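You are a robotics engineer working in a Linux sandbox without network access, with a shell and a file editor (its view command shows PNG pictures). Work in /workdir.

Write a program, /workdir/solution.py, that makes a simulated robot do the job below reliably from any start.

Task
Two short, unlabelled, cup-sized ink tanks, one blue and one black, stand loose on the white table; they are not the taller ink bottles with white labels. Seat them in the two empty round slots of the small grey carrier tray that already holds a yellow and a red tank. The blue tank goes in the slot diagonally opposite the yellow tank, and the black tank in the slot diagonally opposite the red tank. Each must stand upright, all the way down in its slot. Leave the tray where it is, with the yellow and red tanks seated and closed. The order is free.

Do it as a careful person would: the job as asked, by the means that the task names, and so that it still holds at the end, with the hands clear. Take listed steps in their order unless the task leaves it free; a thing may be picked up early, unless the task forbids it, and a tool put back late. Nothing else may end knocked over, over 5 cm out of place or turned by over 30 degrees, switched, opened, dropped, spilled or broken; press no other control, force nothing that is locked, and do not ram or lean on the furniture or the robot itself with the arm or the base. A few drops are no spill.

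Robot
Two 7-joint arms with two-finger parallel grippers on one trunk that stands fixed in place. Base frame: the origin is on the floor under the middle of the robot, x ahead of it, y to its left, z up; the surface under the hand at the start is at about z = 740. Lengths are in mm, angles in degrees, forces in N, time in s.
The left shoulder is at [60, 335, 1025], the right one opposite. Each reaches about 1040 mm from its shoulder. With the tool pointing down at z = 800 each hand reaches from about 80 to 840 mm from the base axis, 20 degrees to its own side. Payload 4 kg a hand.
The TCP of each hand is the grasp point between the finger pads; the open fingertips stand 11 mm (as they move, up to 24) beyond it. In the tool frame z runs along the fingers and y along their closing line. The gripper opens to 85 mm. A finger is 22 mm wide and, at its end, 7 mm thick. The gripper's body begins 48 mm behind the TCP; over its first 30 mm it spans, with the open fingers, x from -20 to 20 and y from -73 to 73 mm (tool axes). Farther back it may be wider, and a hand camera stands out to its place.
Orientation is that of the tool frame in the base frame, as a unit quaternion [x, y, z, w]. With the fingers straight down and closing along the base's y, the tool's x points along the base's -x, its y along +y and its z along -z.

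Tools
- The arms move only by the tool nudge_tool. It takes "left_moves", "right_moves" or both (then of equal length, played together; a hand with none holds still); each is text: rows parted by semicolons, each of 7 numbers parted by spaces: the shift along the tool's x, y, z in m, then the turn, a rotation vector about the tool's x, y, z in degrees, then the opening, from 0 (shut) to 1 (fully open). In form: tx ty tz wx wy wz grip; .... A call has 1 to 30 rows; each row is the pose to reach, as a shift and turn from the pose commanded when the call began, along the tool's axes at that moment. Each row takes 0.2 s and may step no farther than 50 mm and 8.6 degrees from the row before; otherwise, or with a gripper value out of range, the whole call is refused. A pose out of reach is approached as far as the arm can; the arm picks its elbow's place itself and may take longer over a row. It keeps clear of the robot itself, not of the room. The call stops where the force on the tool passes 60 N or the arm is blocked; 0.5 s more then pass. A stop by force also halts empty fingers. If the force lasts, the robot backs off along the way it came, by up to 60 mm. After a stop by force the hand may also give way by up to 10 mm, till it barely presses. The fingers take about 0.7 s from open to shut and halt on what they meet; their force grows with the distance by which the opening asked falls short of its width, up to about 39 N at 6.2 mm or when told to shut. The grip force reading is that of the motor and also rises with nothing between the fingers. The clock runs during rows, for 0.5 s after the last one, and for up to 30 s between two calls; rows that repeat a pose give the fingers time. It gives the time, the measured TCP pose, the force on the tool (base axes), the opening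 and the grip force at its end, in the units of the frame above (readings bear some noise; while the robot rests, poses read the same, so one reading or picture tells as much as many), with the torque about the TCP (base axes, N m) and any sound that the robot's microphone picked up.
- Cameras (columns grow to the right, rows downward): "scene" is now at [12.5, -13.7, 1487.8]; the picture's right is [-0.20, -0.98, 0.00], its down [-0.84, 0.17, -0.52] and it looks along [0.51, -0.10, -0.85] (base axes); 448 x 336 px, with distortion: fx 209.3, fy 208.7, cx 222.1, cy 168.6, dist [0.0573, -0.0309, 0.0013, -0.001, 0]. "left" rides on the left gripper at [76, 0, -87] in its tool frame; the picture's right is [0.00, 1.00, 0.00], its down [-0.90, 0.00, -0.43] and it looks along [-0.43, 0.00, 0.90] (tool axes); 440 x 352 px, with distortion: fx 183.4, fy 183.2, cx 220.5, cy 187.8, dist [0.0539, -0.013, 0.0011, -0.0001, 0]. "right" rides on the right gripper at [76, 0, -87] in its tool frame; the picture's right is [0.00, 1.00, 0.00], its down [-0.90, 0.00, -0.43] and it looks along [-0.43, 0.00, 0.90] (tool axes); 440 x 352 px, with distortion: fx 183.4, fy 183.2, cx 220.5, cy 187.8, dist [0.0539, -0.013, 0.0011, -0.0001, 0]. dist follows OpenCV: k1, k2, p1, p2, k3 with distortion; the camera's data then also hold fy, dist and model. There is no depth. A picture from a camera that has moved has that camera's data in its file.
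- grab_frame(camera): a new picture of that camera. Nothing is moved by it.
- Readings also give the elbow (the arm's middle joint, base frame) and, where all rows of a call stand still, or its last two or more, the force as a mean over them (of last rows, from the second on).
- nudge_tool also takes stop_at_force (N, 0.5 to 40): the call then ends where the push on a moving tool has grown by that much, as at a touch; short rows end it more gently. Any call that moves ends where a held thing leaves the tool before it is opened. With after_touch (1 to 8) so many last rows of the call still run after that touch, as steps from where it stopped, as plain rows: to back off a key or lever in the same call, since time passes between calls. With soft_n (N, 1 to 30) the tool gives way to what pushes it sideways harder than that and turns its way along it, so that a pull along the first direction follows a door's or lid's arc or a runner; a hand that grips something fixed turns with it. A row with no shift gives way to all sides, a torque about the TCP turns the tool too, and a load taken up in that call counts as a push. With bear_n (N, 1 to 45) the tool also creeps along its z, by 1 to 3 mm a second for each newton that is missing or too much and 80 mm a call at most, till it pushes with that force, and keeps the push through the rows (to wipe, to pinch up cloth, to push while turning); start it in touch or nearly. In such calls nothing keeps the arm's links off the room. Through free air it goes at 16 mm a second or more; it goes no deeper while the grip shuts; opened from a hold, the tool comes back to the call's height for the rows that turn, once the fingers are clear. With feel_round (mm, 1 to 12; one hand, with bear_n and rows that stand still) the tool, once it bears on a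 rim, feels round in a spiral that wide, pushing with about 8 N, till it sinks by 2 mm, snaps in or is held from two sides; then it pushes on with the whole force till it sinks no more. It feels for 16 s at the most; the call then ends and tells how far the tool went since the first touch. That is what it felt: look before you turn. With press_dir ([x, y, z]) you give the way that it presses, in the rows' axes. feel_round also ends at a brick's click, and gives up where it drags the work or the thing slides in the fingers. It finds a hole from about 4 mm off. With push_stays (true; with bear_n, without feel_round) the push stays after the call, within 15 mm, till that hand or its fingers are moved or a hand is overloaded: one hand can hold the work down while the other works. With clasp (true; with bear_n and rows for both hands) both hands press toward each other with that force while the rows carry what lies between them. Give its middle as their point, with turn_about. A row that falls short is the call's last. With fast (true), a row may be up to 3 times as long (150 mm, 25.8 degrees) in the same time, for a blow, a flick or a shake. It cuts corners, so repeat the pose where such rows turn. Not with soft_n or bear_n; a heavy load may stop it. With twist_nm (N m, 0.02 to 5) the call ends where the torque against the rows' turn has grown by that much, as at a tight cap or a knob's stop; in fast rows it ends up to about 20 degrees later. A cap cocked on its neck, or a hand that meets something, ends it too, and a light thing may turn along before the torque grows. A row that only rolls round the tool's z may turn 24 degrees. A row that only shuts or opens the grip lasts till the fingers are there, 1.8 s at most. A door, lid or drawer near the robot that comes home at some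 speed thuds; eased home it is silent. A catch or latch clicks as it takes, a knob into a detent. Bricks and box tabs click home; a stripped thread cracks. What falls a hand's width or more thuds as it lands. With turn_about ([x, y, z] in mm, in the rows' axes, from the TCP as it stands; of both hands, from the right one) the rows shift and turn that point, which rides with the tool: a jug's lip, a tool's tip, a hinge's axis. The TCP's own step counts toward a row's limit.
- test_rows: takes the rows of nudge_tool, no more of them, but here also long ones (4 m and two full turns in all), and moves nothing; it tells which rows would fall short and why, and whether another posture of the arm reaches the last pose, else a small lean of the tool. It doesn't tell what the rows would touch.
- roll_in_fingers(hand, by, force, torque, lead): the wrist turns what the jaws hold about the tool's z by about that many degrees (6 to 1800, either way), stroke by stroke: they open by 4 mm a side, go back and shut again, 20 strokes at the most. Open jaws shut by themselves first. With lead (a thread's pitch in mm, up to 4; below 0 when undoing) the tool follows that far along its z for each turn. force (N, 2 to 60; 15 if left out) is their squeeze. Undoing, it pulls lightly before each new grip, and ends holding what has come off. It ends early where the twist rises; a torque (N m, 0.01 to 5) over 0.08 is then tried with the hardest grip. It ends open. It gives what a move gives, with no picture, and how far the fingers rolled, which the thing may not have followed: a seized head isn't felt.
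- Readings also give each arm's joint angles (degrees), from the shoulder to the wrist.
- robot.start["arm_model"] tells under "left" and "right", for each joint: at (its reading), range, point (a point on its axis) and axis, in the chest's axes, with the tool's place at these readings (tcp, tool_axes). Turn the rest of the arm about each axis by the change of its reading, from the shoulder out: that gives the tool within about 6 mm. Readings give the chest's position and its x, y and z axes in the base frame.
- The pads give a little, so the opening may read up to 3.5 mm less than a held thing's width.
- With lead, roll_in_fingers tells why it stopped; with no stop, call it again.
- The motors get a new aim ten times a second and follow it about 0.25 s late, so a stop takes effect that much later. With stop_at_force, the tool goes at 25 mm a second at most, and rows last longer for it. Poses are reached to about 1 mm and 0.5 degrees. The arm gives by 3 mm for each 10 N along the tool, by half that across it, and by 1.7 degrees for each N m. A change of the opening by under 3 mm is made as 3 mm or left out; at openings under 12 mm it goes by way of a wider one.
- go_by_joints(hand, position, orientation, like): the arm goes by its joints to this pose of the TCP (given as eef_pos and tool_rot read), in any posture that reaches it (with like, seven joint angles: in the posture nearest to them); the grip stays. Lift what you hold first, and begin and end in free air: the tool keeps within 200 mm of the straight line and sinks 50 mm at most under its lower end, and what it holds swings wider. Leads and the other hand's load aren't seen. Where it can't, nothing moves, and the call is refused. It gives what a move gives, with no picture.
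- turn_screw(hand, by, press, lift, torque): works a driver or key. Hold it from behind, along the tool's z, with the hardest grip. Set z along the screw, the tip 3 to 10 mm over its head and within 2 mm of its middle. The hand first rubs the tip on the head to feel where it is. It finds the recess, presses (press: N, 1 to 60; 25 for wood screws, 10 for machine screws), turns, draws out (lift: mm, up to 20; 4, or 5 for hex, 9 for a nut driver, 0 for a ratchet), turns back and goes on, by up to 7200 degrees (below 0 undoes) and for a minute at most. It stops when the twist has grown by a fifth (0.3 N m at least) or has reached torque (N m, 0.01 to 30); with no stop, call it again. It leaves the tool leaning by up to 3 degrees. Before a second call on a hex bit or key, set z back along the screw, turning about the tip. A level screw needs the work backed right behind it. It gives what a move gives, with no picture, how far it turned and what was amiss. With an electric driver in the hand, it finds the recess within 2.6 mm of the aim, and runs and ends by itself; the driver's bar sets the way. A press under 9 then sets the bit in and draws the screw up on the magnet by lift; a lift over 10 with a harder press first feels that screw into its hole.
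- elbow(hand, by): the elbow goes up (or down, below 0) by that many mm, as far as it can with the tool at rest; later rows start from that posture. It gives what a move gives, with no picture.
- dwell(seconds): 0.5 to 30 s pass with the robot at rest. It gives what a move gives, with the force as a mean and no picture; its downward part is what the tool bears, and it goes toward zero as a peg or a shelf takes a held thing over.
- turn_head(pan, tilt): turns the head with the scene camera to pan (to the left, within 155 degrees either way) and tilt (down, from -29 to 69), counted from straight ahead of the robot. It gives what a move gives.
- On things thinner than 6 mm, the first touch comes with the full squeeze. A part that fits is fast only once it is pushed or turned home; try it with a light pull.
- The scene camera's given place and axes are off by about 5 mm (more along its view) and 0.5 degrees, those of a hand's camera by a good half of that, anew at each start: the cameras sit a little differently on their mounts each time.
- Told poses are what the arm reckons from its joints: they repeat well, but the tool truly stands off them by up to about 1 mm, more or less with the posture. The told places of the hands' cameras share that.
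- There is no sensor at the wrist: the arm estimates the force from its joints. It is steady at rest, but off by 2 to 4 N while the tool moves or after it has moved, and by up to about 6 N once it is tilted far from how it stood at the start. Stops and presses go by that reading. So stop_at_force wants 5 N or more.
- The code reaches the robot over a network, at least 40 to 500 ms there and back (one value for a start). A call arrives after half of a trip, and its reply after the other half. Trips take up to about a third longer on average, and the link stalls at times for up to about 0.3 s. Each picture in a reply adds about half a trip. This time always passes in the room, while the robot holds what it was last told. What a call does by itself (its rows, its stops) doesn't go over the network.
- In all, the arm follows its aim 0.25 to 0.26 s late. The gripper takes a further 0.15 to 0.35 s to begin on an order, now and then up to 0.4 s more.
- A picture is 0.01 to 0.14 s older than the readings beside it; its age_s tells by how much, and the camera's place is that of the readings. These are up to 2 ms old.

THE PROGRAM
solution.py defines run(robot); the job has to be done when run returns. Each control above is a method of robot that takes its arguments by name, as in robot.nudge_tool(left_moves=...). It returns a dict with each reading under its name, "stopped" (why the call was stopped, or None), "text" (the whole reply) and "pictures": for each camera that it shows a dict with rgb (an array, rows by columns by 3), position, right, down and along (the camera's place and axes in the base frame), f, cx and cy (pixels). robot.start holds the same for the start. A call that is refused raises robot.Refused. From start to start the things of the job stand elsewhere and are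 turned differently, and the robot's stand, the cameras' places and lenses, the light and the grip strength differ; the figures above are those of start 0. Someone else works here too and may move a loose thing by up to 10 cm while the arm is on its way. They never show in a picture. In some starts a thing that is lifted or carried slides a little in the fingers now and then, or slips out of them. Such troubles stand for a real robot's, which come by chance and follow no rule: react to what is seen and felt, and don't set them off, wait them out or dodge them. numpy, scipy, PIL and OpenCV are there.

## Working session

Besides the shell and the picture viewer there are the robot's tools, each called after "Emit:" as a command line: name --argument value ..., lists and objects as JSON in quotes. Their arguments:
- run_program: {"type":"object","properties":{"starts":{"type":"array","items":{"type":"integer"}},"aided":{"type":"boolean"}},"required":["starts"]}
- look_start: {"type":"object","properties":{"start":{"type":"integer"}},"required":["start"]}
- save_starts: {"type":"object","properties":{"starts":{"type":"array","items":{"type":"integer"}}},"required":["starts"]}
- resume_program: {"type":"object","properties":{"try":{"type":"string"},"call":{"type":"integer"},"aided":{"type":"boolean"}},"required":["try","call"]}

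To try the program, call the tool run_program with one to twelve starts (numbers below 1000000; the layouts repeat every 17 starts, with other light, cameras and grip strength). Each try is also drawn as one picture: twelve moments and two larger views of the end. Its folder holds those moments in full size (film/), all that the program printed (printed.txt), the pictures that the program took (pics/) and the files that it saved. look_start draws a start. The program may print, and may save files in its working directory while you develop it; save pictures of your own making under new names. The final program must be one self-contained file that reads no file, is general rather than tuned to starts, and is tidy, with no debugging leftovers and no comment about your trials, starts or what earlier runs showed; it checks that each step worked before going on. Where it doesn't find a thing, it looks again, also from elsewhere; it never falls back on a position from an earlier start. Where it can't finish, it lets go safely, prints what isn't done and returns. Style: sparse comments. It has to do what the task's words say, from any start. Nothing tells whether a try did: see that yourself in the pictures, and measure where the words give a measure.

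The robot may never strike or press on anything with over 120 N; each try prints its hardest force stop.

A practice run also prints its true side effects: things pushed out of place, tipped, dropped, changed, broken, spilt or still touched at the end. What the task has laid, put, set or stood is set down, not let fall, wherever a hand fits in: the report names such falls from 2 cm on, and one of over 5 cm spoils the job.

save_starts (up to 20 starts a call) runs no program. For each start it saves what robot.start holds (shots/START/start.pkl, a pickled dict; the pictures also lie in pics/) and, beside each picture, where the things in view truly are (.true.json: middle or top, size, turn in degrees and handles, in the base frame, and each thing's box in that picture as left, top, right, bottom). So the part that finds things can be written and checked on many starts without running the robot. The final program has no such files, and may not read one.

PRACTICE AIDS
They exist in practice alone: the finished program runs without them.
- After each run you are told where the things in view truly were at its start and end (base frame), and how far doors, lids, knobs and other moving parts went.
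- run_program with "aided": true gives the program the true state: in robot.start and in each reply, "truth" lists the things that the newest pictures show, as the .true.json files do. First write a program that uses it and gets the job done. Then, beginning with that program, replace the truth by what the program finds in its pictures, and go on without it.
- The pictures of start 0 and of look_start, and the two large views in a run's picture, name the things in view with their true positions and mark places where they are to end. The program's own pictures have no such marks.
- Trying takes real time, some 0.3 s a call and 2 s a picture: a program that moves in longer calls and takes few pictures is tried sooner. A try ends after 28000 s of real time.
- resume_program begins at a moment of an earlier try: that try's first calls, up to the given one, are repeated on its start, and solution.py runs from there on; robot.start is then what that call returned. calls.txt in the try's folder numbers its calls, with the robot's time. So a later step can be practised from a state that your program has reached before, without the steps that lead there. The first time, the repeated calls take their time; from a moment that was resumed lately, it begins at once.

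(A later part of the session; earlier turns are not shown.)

Emit:
run_program --starts '[124,125,126,127,128,129,130,131,132,133,134,135]'

```text
start 124: the program ran to its end; ended at 349 s after 205 calls; force stops 0; side effects: none; picture: runs/033_start124/film.png
truly, at the start (base frame, mm): sealed cyan ink tank middle [794.0, 245.0, 782.0], turned 66.0 degrees; cyan tank seat top [872.0, -72.0, 743.0], turned -90.0 degrees; sealed black ink tank middle [748.0, -106.0, 782.0], turned -35.0 degrees; black tank seat top [827.0, -72.0, 743.0], turned -90.0 degrees
truly, at the end (base frame, mm): sealed cyan ink tank middle [873.0, -72.0, 785.0], turned 94.0 degrees; cyan tank seat top [873.0, -72.0, 743.0], turned -90.0 degrees; sealed black ink tank middle [828.0, -72.0, 785.0], turned -20.0 degrees; black tank seat top [828.0, -72.0, 743.0], turned -90.0 degrees
truly, parts that move: spray bottle trigger turns from 0 (shut) to 20 (open) degrees: -0 at the start, -0 to -0 on the way, -0 at the end; mouse button slides from 0 (shut) to 1 (open) mm: -0 at the start, -0 to -0 on the way, -0 at the end; computer power button slides from 0 (shut) to 2 (open) mm: -0 at the start, -0 to -0 on the way, -0 at the end; control panel turns from 0 (shut) to 72 (open) degrees: 57 at the start, 57 to 57 on the way, 57 at the end; output tray slides from 0 (shut) to 160 (open) mm: 160 at the start, 160 to 160 on the way, 160 at the end; scan key slides from 0 (shut) to 1 (open) mm: -0 at the start, -0 to -0 on the way, -0 at the end; power key slides from 0 (shut) to 1 (open) mm: -0 at the start, -0 to -0 on the way, -0 at the end; stop key slides from 0 (shut) to 1 (open) mm: -0 at the start, -0 to -0 on the way, -0 at the end
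The blue tank is seated.
The black tank is seated.

start 125: the program ran to its end; ended at 680 s after 375 calls; force stops 0; side effects: none; picture: runs/033_start125/film.png
truly, at the start (base frame, mm): sealed cyan ink tank middle [682.0, 395.0, 782.0], turned 177.0 degrees; cyan tank seat top [873.0, 28.0, 743.0], turned -90.0 degrees; sealed black ink tank middle [757.0, -26.0, 782.0], turned -139.0 degrees; black tank seat top [828.0, 28.0, 743.0], turned -90.0 degrees
truly, at the end (base frame, mm): sealed cyan ink tank middle [873.0, 28.0, 785.0], turned 110.0 degrees; sealed black ink tank middle [828.0, 28.0, 785.0], turned -67.0 degrees; black tank seat top [828.0, 28.0, 743.0], turned -90.0 degrees
truly, parts that move: mouse button slides from 0 (shut) to 1 (open) mm: -0 at the start, -0 to -0 on the way, -0 at the end; control panel turns from 0 (shut) to 72 (open) degrees: 57 at the start, 57 to 57 on the way, 57 at the end; computer power button slides from 0 (shut) to 2 (open) mm: -0 at the start, -0 to -0 on the way, -0 at the end; output tray slides from 0 (shut) to 160 (open) mm: 160 at the start, 160 to 160 on the way, 160 at the end; scan key slides from 0 (shut) to 1 (open) mm: -0 at the start, -0 to -0 on the way, -0 at the end; start key slides from 0 (shut) to 1 (open) mm: -0 at the start, -0 to -0 on the way, -0 at the end; stop key slides from 0 (shut) to 1 (open) mm: -0 at the start, -0 to -0 on the way, -0 at the end; feed key slides from 0 (shut) to 1 (open) mm: -0 at the start, -0 to -0 on the way, -0 at the end
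Trying again: the tank slipped
Trying again: the black tank did not go down in its slot
Trying again: the tank slipped
The blue tank is seated.
The black tank is seated.

start 126: the program ran to its end; ended at 993 s after 468 calls; force stops 0; side effects: none; picture: runs/033_start126/film.png
truly, at the start (base frame, mm): sealed cyan ink tank middle [667.0, 258.0, 782.0], turned -1.0 degrees; cyan tank seat top [823.0, 28.0, 743.0], turned -90.0 degrees; sealed black ink tank middle [538.0, -141.0, 782.0], turned 31.0 degrees; black tank seat top [778.0, 28.0, 743.0], turned -90.0 degrees; yellow tank stopper middle [778.0, 72.0, 825.0], turned -90.0 degrees; ink tube middle [826.0, 198.0, 821.0]; air filter middle [789.0, 62.0, 830.0], turned -90.0 degrees; yellow ink tank middle [778.0, 72.0, 782.0], turned -90.0 degrees; magenta tank stopper middle [823.0, 72.0, 825.0], turned -90.0 degrees
truly, at the end (base frame, mm): sealed cyan ink tank middle [823.0, 28.0, 785.0], turned 9.0 degrees; sealed black ink tank middle [778.0, 28.0, 785.0], turned 76.0 degrees; black tank seat top [778.0, 28.0, 743.0], turned -90.0 degrees
truly, parts that move: control panel turns from 0 (shut) to 72 (open) degrees: 57 at the start, 57 to 57 on the way, 57 at the end; computer power button slides from 0 (shut) to 2 (open) mm: -0 at the start, -0 to -0 on the way, -0 at the end; mouse button slides from 0 (shut) to 1 (open) mm: -0 at the start, -0 to -0 on the way, -0 at the end; output tray slides from 0 (shut) to 160 (open) mm: 160 at the start, 160 to 160 on the way, 160 at the end; start key slides from 0 (shut) to 1 (open) mm: -0 at the start, -0 to -0 on the way, -0 at the end; stop key slides from 0 (shut) to 1 (open) mm: -0 at the start, -0 to -0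 on the way, -0 at the end; feed key slides from 0 (shut) to 1 (open) mm: -0 at the start, -0 to -0 on the way, -0 at the end; ink key slides from 0 (shut) to 1 (open) mm: -0 at the start, -0 to -0 on the way, -0 at the end
Trying again: the tank slipped
Trying again: the tank slipped
Trying again: the tank slipped
Trying again: the tank slipped
Trying again: the tank slipped
Trying again: the tank slipped
Trying again: the tank slipped
Trying again: the tank slipped
Trying again: the tank slipped
The blue tank is seated.
The black tank is seated.

start 127: the program ran to its end; ended at 337 s after 192 calls; force stops 0; side effects: none; picture: runs/033_start127/film.png
truly, at the start (base frame, mm): sealed cyan ink tank middle [474.0, 114.0, 782.0], turned -33.0 degrees; cyan tank seat top [772.0, -72.0, 743.0], turned -90.0 degrees; sealed black ink tank middle [649.0, -351.0, 782.0], turned 146.0 degrees; black tank seat top [727.0, -72.0, 743.0], turned -90.0 degrees; yellow tank stopper middle [727.0, -28.0, 825.0], turned -90.0 degrees; ink tube middle [776.0, 98.0, 821.0]; air filter middle [761.0, -38.0, 830.0], turned -90.0 degrees; magenta tank stopper middle [773.0, -28.0, 825.0], turned -90.0 degrees; yellow ink tank middle [727.0, -28.0, 782.0], turned -90.0 degrees; magenta ink tank middle [773.0, -28.0, 782.0], turned -90.0 degrees; ink tank holder middle [750.0, -50.0, 746.0], turned -90.0 degrees; funnel middle [775.0, -315.0, 769.0], turned -70.0 degrees
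truly, at the end (base frame, mm): sealed cyan ink tank middle [773.0, -72.0, 785.0], turned -18.0 degrees; cyan tank seat top [773.0, -72.0, 743.0], turned -90.0 degrees; sealed black ink tank middle [728.0, -72.0, 785.0], turned -88.0 degrees; black tank seat top [728.0, -72.0, 743.0], turned -90.0 degrees; spray bottle trigger middle [755.0, 587.0, 965.0], turned to -0.0 degrees (shut 0.0, open 20.0); spray bottle middle [755.0, 550.0, 875.0], turned -90.0 degrees; index card middle [650.0, 650.0, 740.0], turned -5.0 degrees; waste ink beaker middle [770.0, -515.0, 778.0], turned -90.0 degrees; funnel middle [775.0, -315.0, 769.0], turned -70.0 degrees
truly, parts that move: spray bottle trigger turns from 0 (shut) to 20 (open) degrees: -0 at the start, -0 to -0 on the way, -0 at the end; scan key slides from 0 (shut) to 1 (open) mm: -0 at the start, -0 to -0 on the way, -0 at the end; control panel turns from 0 (shut) to 72 (open) degrees: 57 at the start, 57 to 57 on the way, 57 at the end; power key slides from 0 (shut) to 1 (open) mm: -0 at the start, -0 to -0 on the way, -0 at the end; output tray slides from 0 (shut) to 160 (open) mm: 160 at the start, 160 to 160 on the way, 160 at the end; computer power button slides from 0 (shut) to 2 (open) mm: -0 at the start, -0 to -0 on the way, -0 at the end; mouse button slides from 0 (shut) to 1 (open) mm: -0 at the start, -0 to -0 on the way, -0 at the end
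The blue tank is seated.
The black tank is seated.

start 128: the program ran to its end; ended at 321 s after 162 calls; force stops 0; side effects: none; picture: runs/033_start128/film.png
truly, at the start (base frame, mm): sealed cyan ink tank middle [591.0, 126.0, 782.0], turned 129.0 degrees; cyan tank seat top [872.0, -22.0, 743.0], turned -90.0 degrees; sealed black ink tank middle [756.0, 51.0, 782.0], turned 23.0 degrees; black tank seat top [827.0, -22.0, 743.0], turned -90.0 degrees
truly, at the end (base frame, mm): sealed cyan ink tank middle [873.0, -22.0, 785.0], turned 164.0 degrees; cyan tank seat top [872.0, -22.0, 743.0], turned -90.0 degrees; sealed black ink tank middle [828.0, -22.0, 785.0], turned 0.0 degrees; black tank seat top [827.0, -22.0, 743.0], turned -90.0 degrees
truly, parts that move: mouse button slides from 0 (shut) to 1 (open) mm: -0 at the start, -0 to -0 on the way, -0 at the end; computer power button slides from 0 (shut) to 2 (open) mm: -0 at the start, -0 to -0 on the way, -0 at the end; control panel turns from 0 (shut) to 72 (open) degrees: 57 at the start, 57 to 57 on the way, 57 at the end; output tray slides from 0 (shut) to 160 (open) mm: 160 at the start, 160 to 160 on the way, 160 at the end; escape key slides from 0 (shut) to 2 (open) mm: -0 at the start, -0 to -0 on the way, -0 at the end
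The blue tank is seated.
The black tank is seated.

start 129: the program ran to its end; ended at 375 s after 224 calls; force stops 0; side effects: none; picture: runs/033_start129/film.png
truly, at the start (base frame, mm): sealed cyan ink tank middle [734.0, 219.0, 782.0], turned 69.0 degrees; cyan tank seat top [873.0, -22.0, 743.0], turned -90.0 degrees; sealed black ink tank middle [775.0, -270.0, 782.0], turned 81.0 degrees; black tank seat top [828.0, -22.0, 743.0], turned -90.0 degrees; index card middle [750.0, 700.0, 740.0], turned -5.0 degrees; spray bottle trigger middle [855.0, 637.0, 965.0], turned to -0.0 degrees (shut 0.0, open 20.0)
truly, at the end (base frame, mm): sealed cyan ink tank middle [873.0, -22.0, 785.0], turned 76.0 degrees; cyan tank seat top [873.0, -22.0, 743.0], turned -90.0 degrees; sealed black ink tank middle [827.0, -22.0, 785.0], turned 177.0 degrees; black tank seat top [828.0, -22.0, 743.0], turned -90.0 degrees
truly, parts that move: spray bottle trigger turns from 0 (shut) to 20 (open) degrees: -0 at the start, -0 to -0 on the way, -0 at the end; mouse button slides from 0 (shut) to 1 (open) mm: -0 at the start, -0 to -0 on the way, -0 at the end; computer power button slides from 0 (shut) to 2 (open) mm: -0 at the start, -0 to -0 on the way, -0 at the end; control panel turns from 0 (shut) to 72 (open) degrees: 57 at the start, 57 to 57 on the way, 57 at the end; output tray slides from 0 (shut) to 160 (open) mm: 160 at the start, 160 to 160 on the way, 160 at the end; start key slides from 0 (shut) to 1 (open) mm: -0 at the start, -0 to -0 on the way, -0 at the end; stop key slides from 0 (shut) to 1 (open) mm: -0 at the start, -0 to -0 on the way, -0 at the end; ink key slides from 0 (shut) to 1 (open) mm: -0 at the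 start, -0 to -0 on the way, -0 at the end
Trying again: the tank slipped
Trying again: the tank slipped
The blue tank is seated.
The black tank is seated.

start 130: the program ran to its end; ended at 464 s after 293 calls; force stops 0; side effects: none; picture: runs/033_start130/film.png
truly, at the start (base frame, mm): sealed cyan ink tank middle [623.0, 115.0, 782.0], turned 17.0 degrees; cyan tank seat top [872.0, -72.0, 743.0], turned -90.0 degrees; sealed black ink tank middle [630.0, -277.0, 782.0], turned -90.0 degrees; black tank seat top [827.0, -72.0, 743.0], turned -90.0 degrees
truly, at the end (base frame, mm): sealed cyan ink tank middle [872.0, -72.0, 785.0], turned 6.0 degrees; sealed black ink tank middle [828.0, -72.0, 785.0], turned -88.0 degrees; black tank seat top [827.0, -72.0, 743.0], turned -90.0 degrees
truly, parts that move: mouse button slides from 0 (shut) to 1 (open) mm: -0 at the start, -0 to -0 on the way, -0 at the end; computer power button slides from 0 (shut) to 2 (open) mm: -0 at the start, -0 to -0 on the way, -0 at the end; control panel turns from 0 (shut) to 72 (open) degrees: 57 at the start, 57 to 57 on the way, 57 at the end; output tray slides from 0 (shut) to 160 (open) mm: 160 at the start, 160 to 160 on the way, 160 at the end
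Trying again: the tank slipped
Trying again: the tank slipped
Trying again: the tank slipped
Trying again: the tank slipped
The blue tank is seated.
The black tank is seated.

start 131: the program ran to its end; ended at 479 s after 250 calls; force stops 0; side effects: none; picture: runs/033_start131/film.png
truly, at the start (base frame, mm): sealed cyan ink tank middle [654.0, 20.0, 782.0], turned 167.0 degrees; cyan tank seat top [873.0, -22.0, 743.0], turned -90.0 degrees; sealed black ink tank middle [575.0, -55.0, 782.0], turned 168.0 degrees; black tank seat top [828.0, -22.0, 743.0], turned -90.0 degrees
truly, at the end (base frame, mm): sealed cyan ink tank middle [873.0, -22.0, 785.0], turned -162.0 degrees; cyan tank seat top [873.0, -22.0, 743.0], turned -90.0 degrees; sealed black ink tank middle [828.0, -22.0, 785.0], turned 177.0 degrees; black tank seat top [828.0, -22.0, 743.0], turned -90.0 degrees
truly, parts that move: mouse button slides from 0 (shut) to 1 (open) mm: -0 at the start, -0 to -0 on the way, -0 at the end; computer power button slides from 0 (shut) to 2 (open) mm: -0 at the start, -0 to -0 on the way, -0 at the end
Trying again: the tank slipped
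Trying again: the tank slipped
Trying again: the tank slipped
The blue tank is seated.
The black tank is seated.

start 132: the program ran to its end; ended at 423 s after 256 calls; force stops 0; side effects: none; picture: runs/033_start132/film.png
truly, at the start (base frame, mm): sealed cyan ink tank middle [749.0, 89.0, 782.0], turned 122.0 degrees; cyan tank seat top [822.0, -22.0, 743.0], turned -90.0 degrees; sealed black ink tank middle [682.0, -154.0, 782.0], turned 134.0 degrees; black tank seat top [777.0, -22.0, 743.0], turned -90.0 degrees; yellow tank stopper middle [777.0, 22.0, 825.0], turned -90.0 degrees
truly, at the end (base frame, mm): sealed cyan ink tank middle [823.0, -21.0, 785.0], turned 178.0 degrees; cyan tank seat top [823.0, -22.0, 743.0], turned -90.0 degrees; sealed black ink tank middle [778.0, -22.0, 785.0], turned 180.0 degrees; black tank seat top [778.0, -22.0, 743.0], turned -90.0 degrees; spray bottle trigger middle [805.0, 637.0, 965.0], turned to -0.0 degrees (shut 0.0, open 20.0)
truly, parts that move: spray bottle trigger turns from 0 (shut) to 20 (open) degrees: -0 at the start, -0 to -0 on the way, -0 at the end; control panel turns from 0 (shut) to 72 (open) degrees: 57 at the start, 57 to 57 on the way, 57 at the end; computer power button slides from 0 (shut) to 2 (open) mm: -0 at the start, -0 to -0 on the way, -0 at the end; mouse button slides from 0 (shut) to 1 (open) mm: -0 at the start, -0 to -0 on the way, -0 at the end; output tray slides from 0 (shut) to 160 (open) mm: 160 at the start, 160 to 160 on the way, 160 at the end; start key slides from 0 (shut) to 1 (open) mm: -0 at the start, -0 to -0 on the way, -0 at the end; feed key slides from 0 (shut) to 1 (open) mm: -0 at the start, -0 to -0 on the way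, -0 at the end; ink key slides from 0 (shut) to 1 (open) mm: -0 at the start, -0 to -0 on the way, -0 at the end
Trying again: the tank slipped
Trying again: the tank slipped out
The blue tank is seated.
The black tank is seated.

start 133: the program ran to its end; ended at 297 s after 162 calls; force stops 0; side effects: none; picture: runs/033_start133/film.png
truly, at the start (base frame, mm): sealed cyan ink tank middle [616.0, 147.0, 782.0], turned 138.0 degrees; cyan tank seat top [873.0, -22.0, 743.0], turned -90.0 degrees; sealed black ink tank middle [652.0, -284.0, 782.0], turned -140.0 degrees; black tank seat top [828.0, -22.0, 743.0], turned -90.0 degrees
truly, at the end (base frame, mm): sealed cyan ink tank middle [873.0, -22.0, 785.0], turned 175.0 degrees; cyan tank seat top [873.0, -22.0, 743.0], turned -90.0 degrees; sealed black ink tank middle [828.0, -22.0, 785.0], turned -88.0 degrees; black tank seat top [828.0, -22.0, 743.0], turned -90.0 degrees
truly, parts that move: mouse button slides from 0 (shut) to 1 (open) mm: -0 at the start, -0 to -0 on the way, -0 at the end; computer power button slides from 0 (shut) to 2 (open) mm: -0 at the start, -0 to -0 on the way, -0 at the end; escape key slides from 0 (shut) to 2 (open) mm: -0 at the start, -0 to -0 on the way, -0 at the end
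The blue tank is seated.
The black tank is seated.

start 134: the program ran to its end; ended at 318 s after 191 calls; force stops 0; side effects: none; picture: runs/033_start134/film.png
truly, at the start (base frame, mm): sealed cyan ink tank middle [729.0, 287.0, 782.0], turned 4.0 degrees; cyan tank seat top [823.0, -22.0, 743.0], turned -90.0 degrees; sealed black ink tank middle [594.0, -38.0, 782.0], turned -31.0 degrees; black tank seat top [778.0, -22.0, 743.0], turned -90.0 degrees; yellow tank stopper middle [777.0, 22.0, 825.0], turned -90.0 degrees; air filter middle [789.0, 12.0, 830.0], turned -90.0 degrees; air filter middle [811.0, 12.0, 830.0], turned -90.0 degrees; yellow ink tank middle [777.0, 22.0, 782.0], turned -90.0 degrees; magenta tank stopper middle [823.0, 22.0, 825.0], turned -90.0 degrees; ink tank holder middle [800.0, 0.0, 746.0], turned -90.0 degrees; magenta ink tank middle [823.0, 22.0, 782.0], turned -90.0 degrees; funnel middle [825.0, -265.0, 769.0], turned -70.0 degrees; ink tube middle [826.0, 148.0, 821.0]
truly, at the end (base frame, mm): sealed cyan ink tank middle [823.0, -22.0, 785.0], turned 6.0 degrees; cyan tank seat top [823.0, -22.0, 743.0], turned -90.0 degrees; sealed black ink tank middle [778.0, -22.0, 785.0], turned -24.0 degrees; black tank seat top [778.0, -22.0, 743.0], turned -90.0 degrees
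truly, parts that move: start key slides from 0 (shut) to 1 (open) mm: -0 at the start, -0 to -0 on the way, -0 at the end; menu key slides from 0 (shut) to 1 (open) mm: -0 at the start, -0 to -0 on the way, -0 at the end; ink key slides from 0 (shut) to 1 (open) mm: -0 at the start, -0 to -0 on the way, -0 at the end; plus key slides from 0 (shut) to 1 (open) mm: -0 at the start, -0 to -0 on the way, -0 at the end; computer power button slides from 0 (shut) to 2 (open) mm: -0 at the start, -0 to -0 on the way, -0 at the end; mouse button slides from 0 (shut) to 1 (open) mm: -0 at the start, -0 to -0 on the way, -0 at the end; control panel turns from 0 (shut) to 72 (open) degrees: 57 at the start, 57 to 57 on the way, 57 at the end; output tray slides from 0 (shut) to 160 (open) mm: 160 at the start, 160 to 160 on the way, 160 at the end
Trying again: the tank slipped out
The blue tank is seated.
The black tank is seated.

start 135: the program ran to its end; ended at 288 s after 179 calls; force stops 0; side effects: none; picture: runs/033_start135/film.png
truly, at the start (base frame, mm): sealed cyan ink tank middle [583.0, 59.0, 782.0], turned -13.0 degrees; cyan tank seat top [773.0, -22.0, 743.0], turned -90.0 degrees; sealed black ink tank middle [647.0, -9.0, 782.0], turned -168.0 degrees; black tank seat top [728.0, -22.0, 743.0], turned -90.0 degrees; yellow tank stopper middle [727.0, 22.0, 825.0], turned -90.0 degrees; ink tube middle [776.0, 148.0, 821.0]
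truly, at the end (base frame, mm): sealed cyan ink tank middle [773.0, -22.0, 785.0], turned -8.0 degrees; cyan tank seat top [773.0, -22.0, 743.0], turned -90.0 degrees; sealed black ink tank middle [728.0, -22.0, 785.0], turned 179.0 degrees; black tank seat top [728.0, -22.0, 743.0], turned -90.0 degrees; spray bottle trigger middle [755.0, 637.0, 965.0], turned to -0.0 degrees (shut 0.0, open 20.0); spray bottle middle [755.0, 600.0, 875.0], turned -90.0 degrees; waste ink beaker middle [770.0, -465.0, 778.0], turned -90.0 degrees; index card middle [650.0, 700.0, 740.0], turned -5.0 degrees
truly, parts that move: spray bottle trigger turns from 0 (shut) to 20 (open) degrees: -0 at the start, -0 to -0 on the way, -0 at the end; control panel turns from 0 (shut) to 72 (open) degrees: 57 at the start, 57 to 57 on the way, 57 at the end; output tray slides from 0 (shut) to 160 (open) mm: 160 at the start, 160 to 160 on the way, 160 at the end; computer power button slides from 0 (shut) to 2 (open) mm: -0 at the start, -0 to -0 on the way, -0 at the end; mouse button slides from 0 (shut) to 1 (open) mm: -0 at the start, -0 to -0 on the way, -0 at the end
The blue tank is seated.
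The black tank is seated.
```

View /workdir/runs/032_start114/film.png

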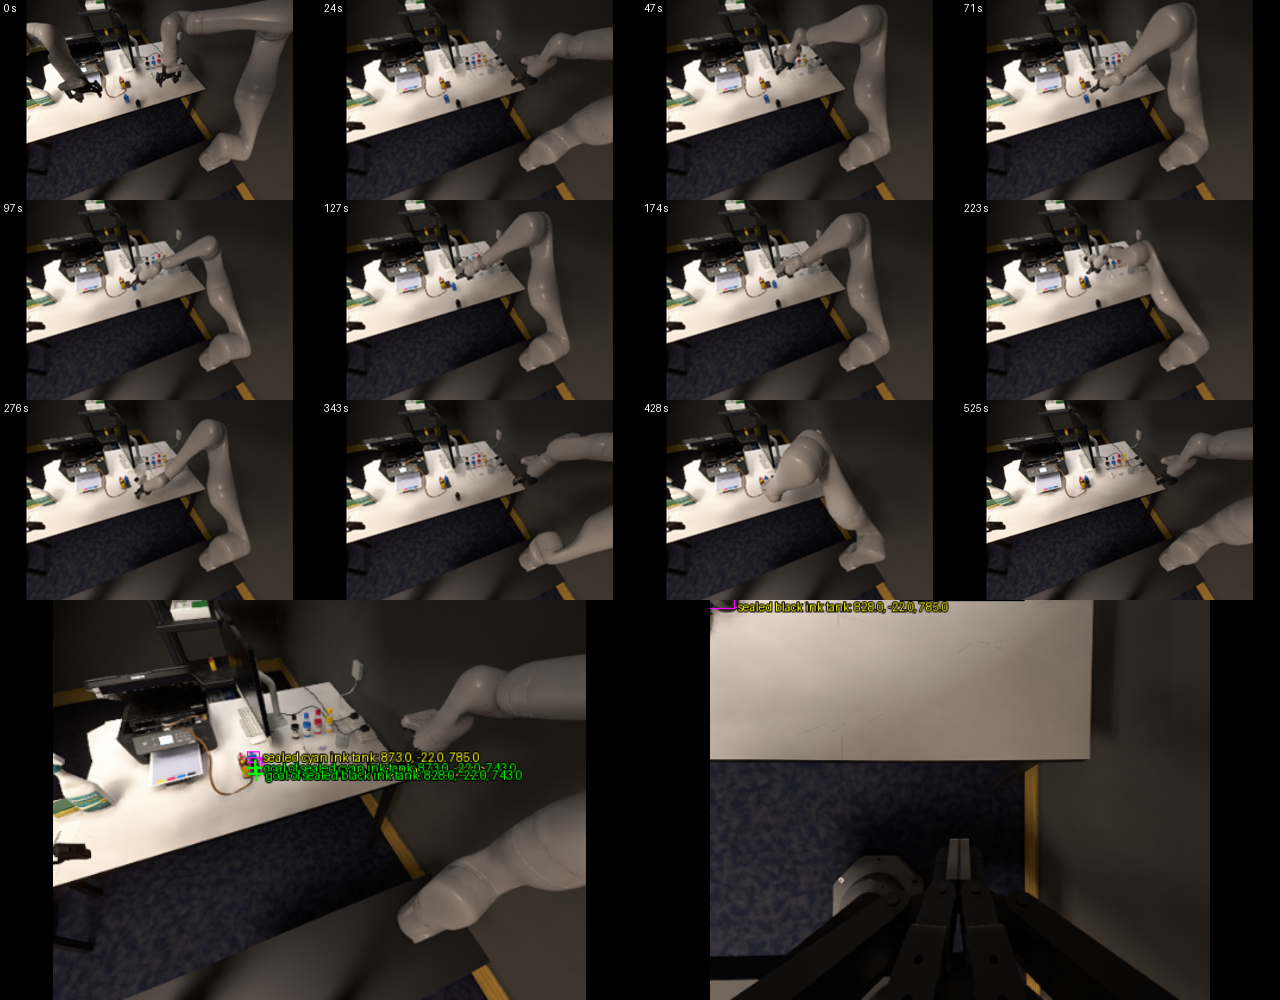

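```bash
cd /workdir && cmp solution.py final_v2.py && cmp solution.py runs/033_start135/solution.py && grep -nE "open\(|pickle|truth|import os|imwrite|np\.(load|save)" solution.py; grep -n "#" solution.py | cut -c1-130; grep -l slipped runs/03[23]_*/printed.txt | wc -l; cat runs/03[23]_*/printed.txt | sort | uniq -c
```

```text
17:# Tanks and slots are rounded squares in section. Heights count from the foot.
23:# A stance is (x, y, z, az, tilt): the fingers lean from the vertical toward az by tilt, close
24:# level, and have the camera on the side of az. az is not wrapped, so it tells the wrist's twist.
29:TIP_AHEAD, TIP_BELOW = 9.8, 25.3  # the lowest edge of the shut fingers, from the TCP at TILT
167:# ---------------------------------------------------------------- seeing
491:# ---------------------------------------------------------------- planning
745:# ---------------------------------------------------------------- moving
747:# Stances with y and az counted outward.
917:# ---------------------------------------------------------------- the job
919:# Offsets from the slot's middle (ahead, left) to feel at; the second is surely on the rim.
11
     24 The black tank is seated.
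     24 The blue tank is seated.
      1 Trying again: the black tank did not go down in its slot
     30 Trying again: the tank slipped
      2 Trying again: the tank slipped out
```

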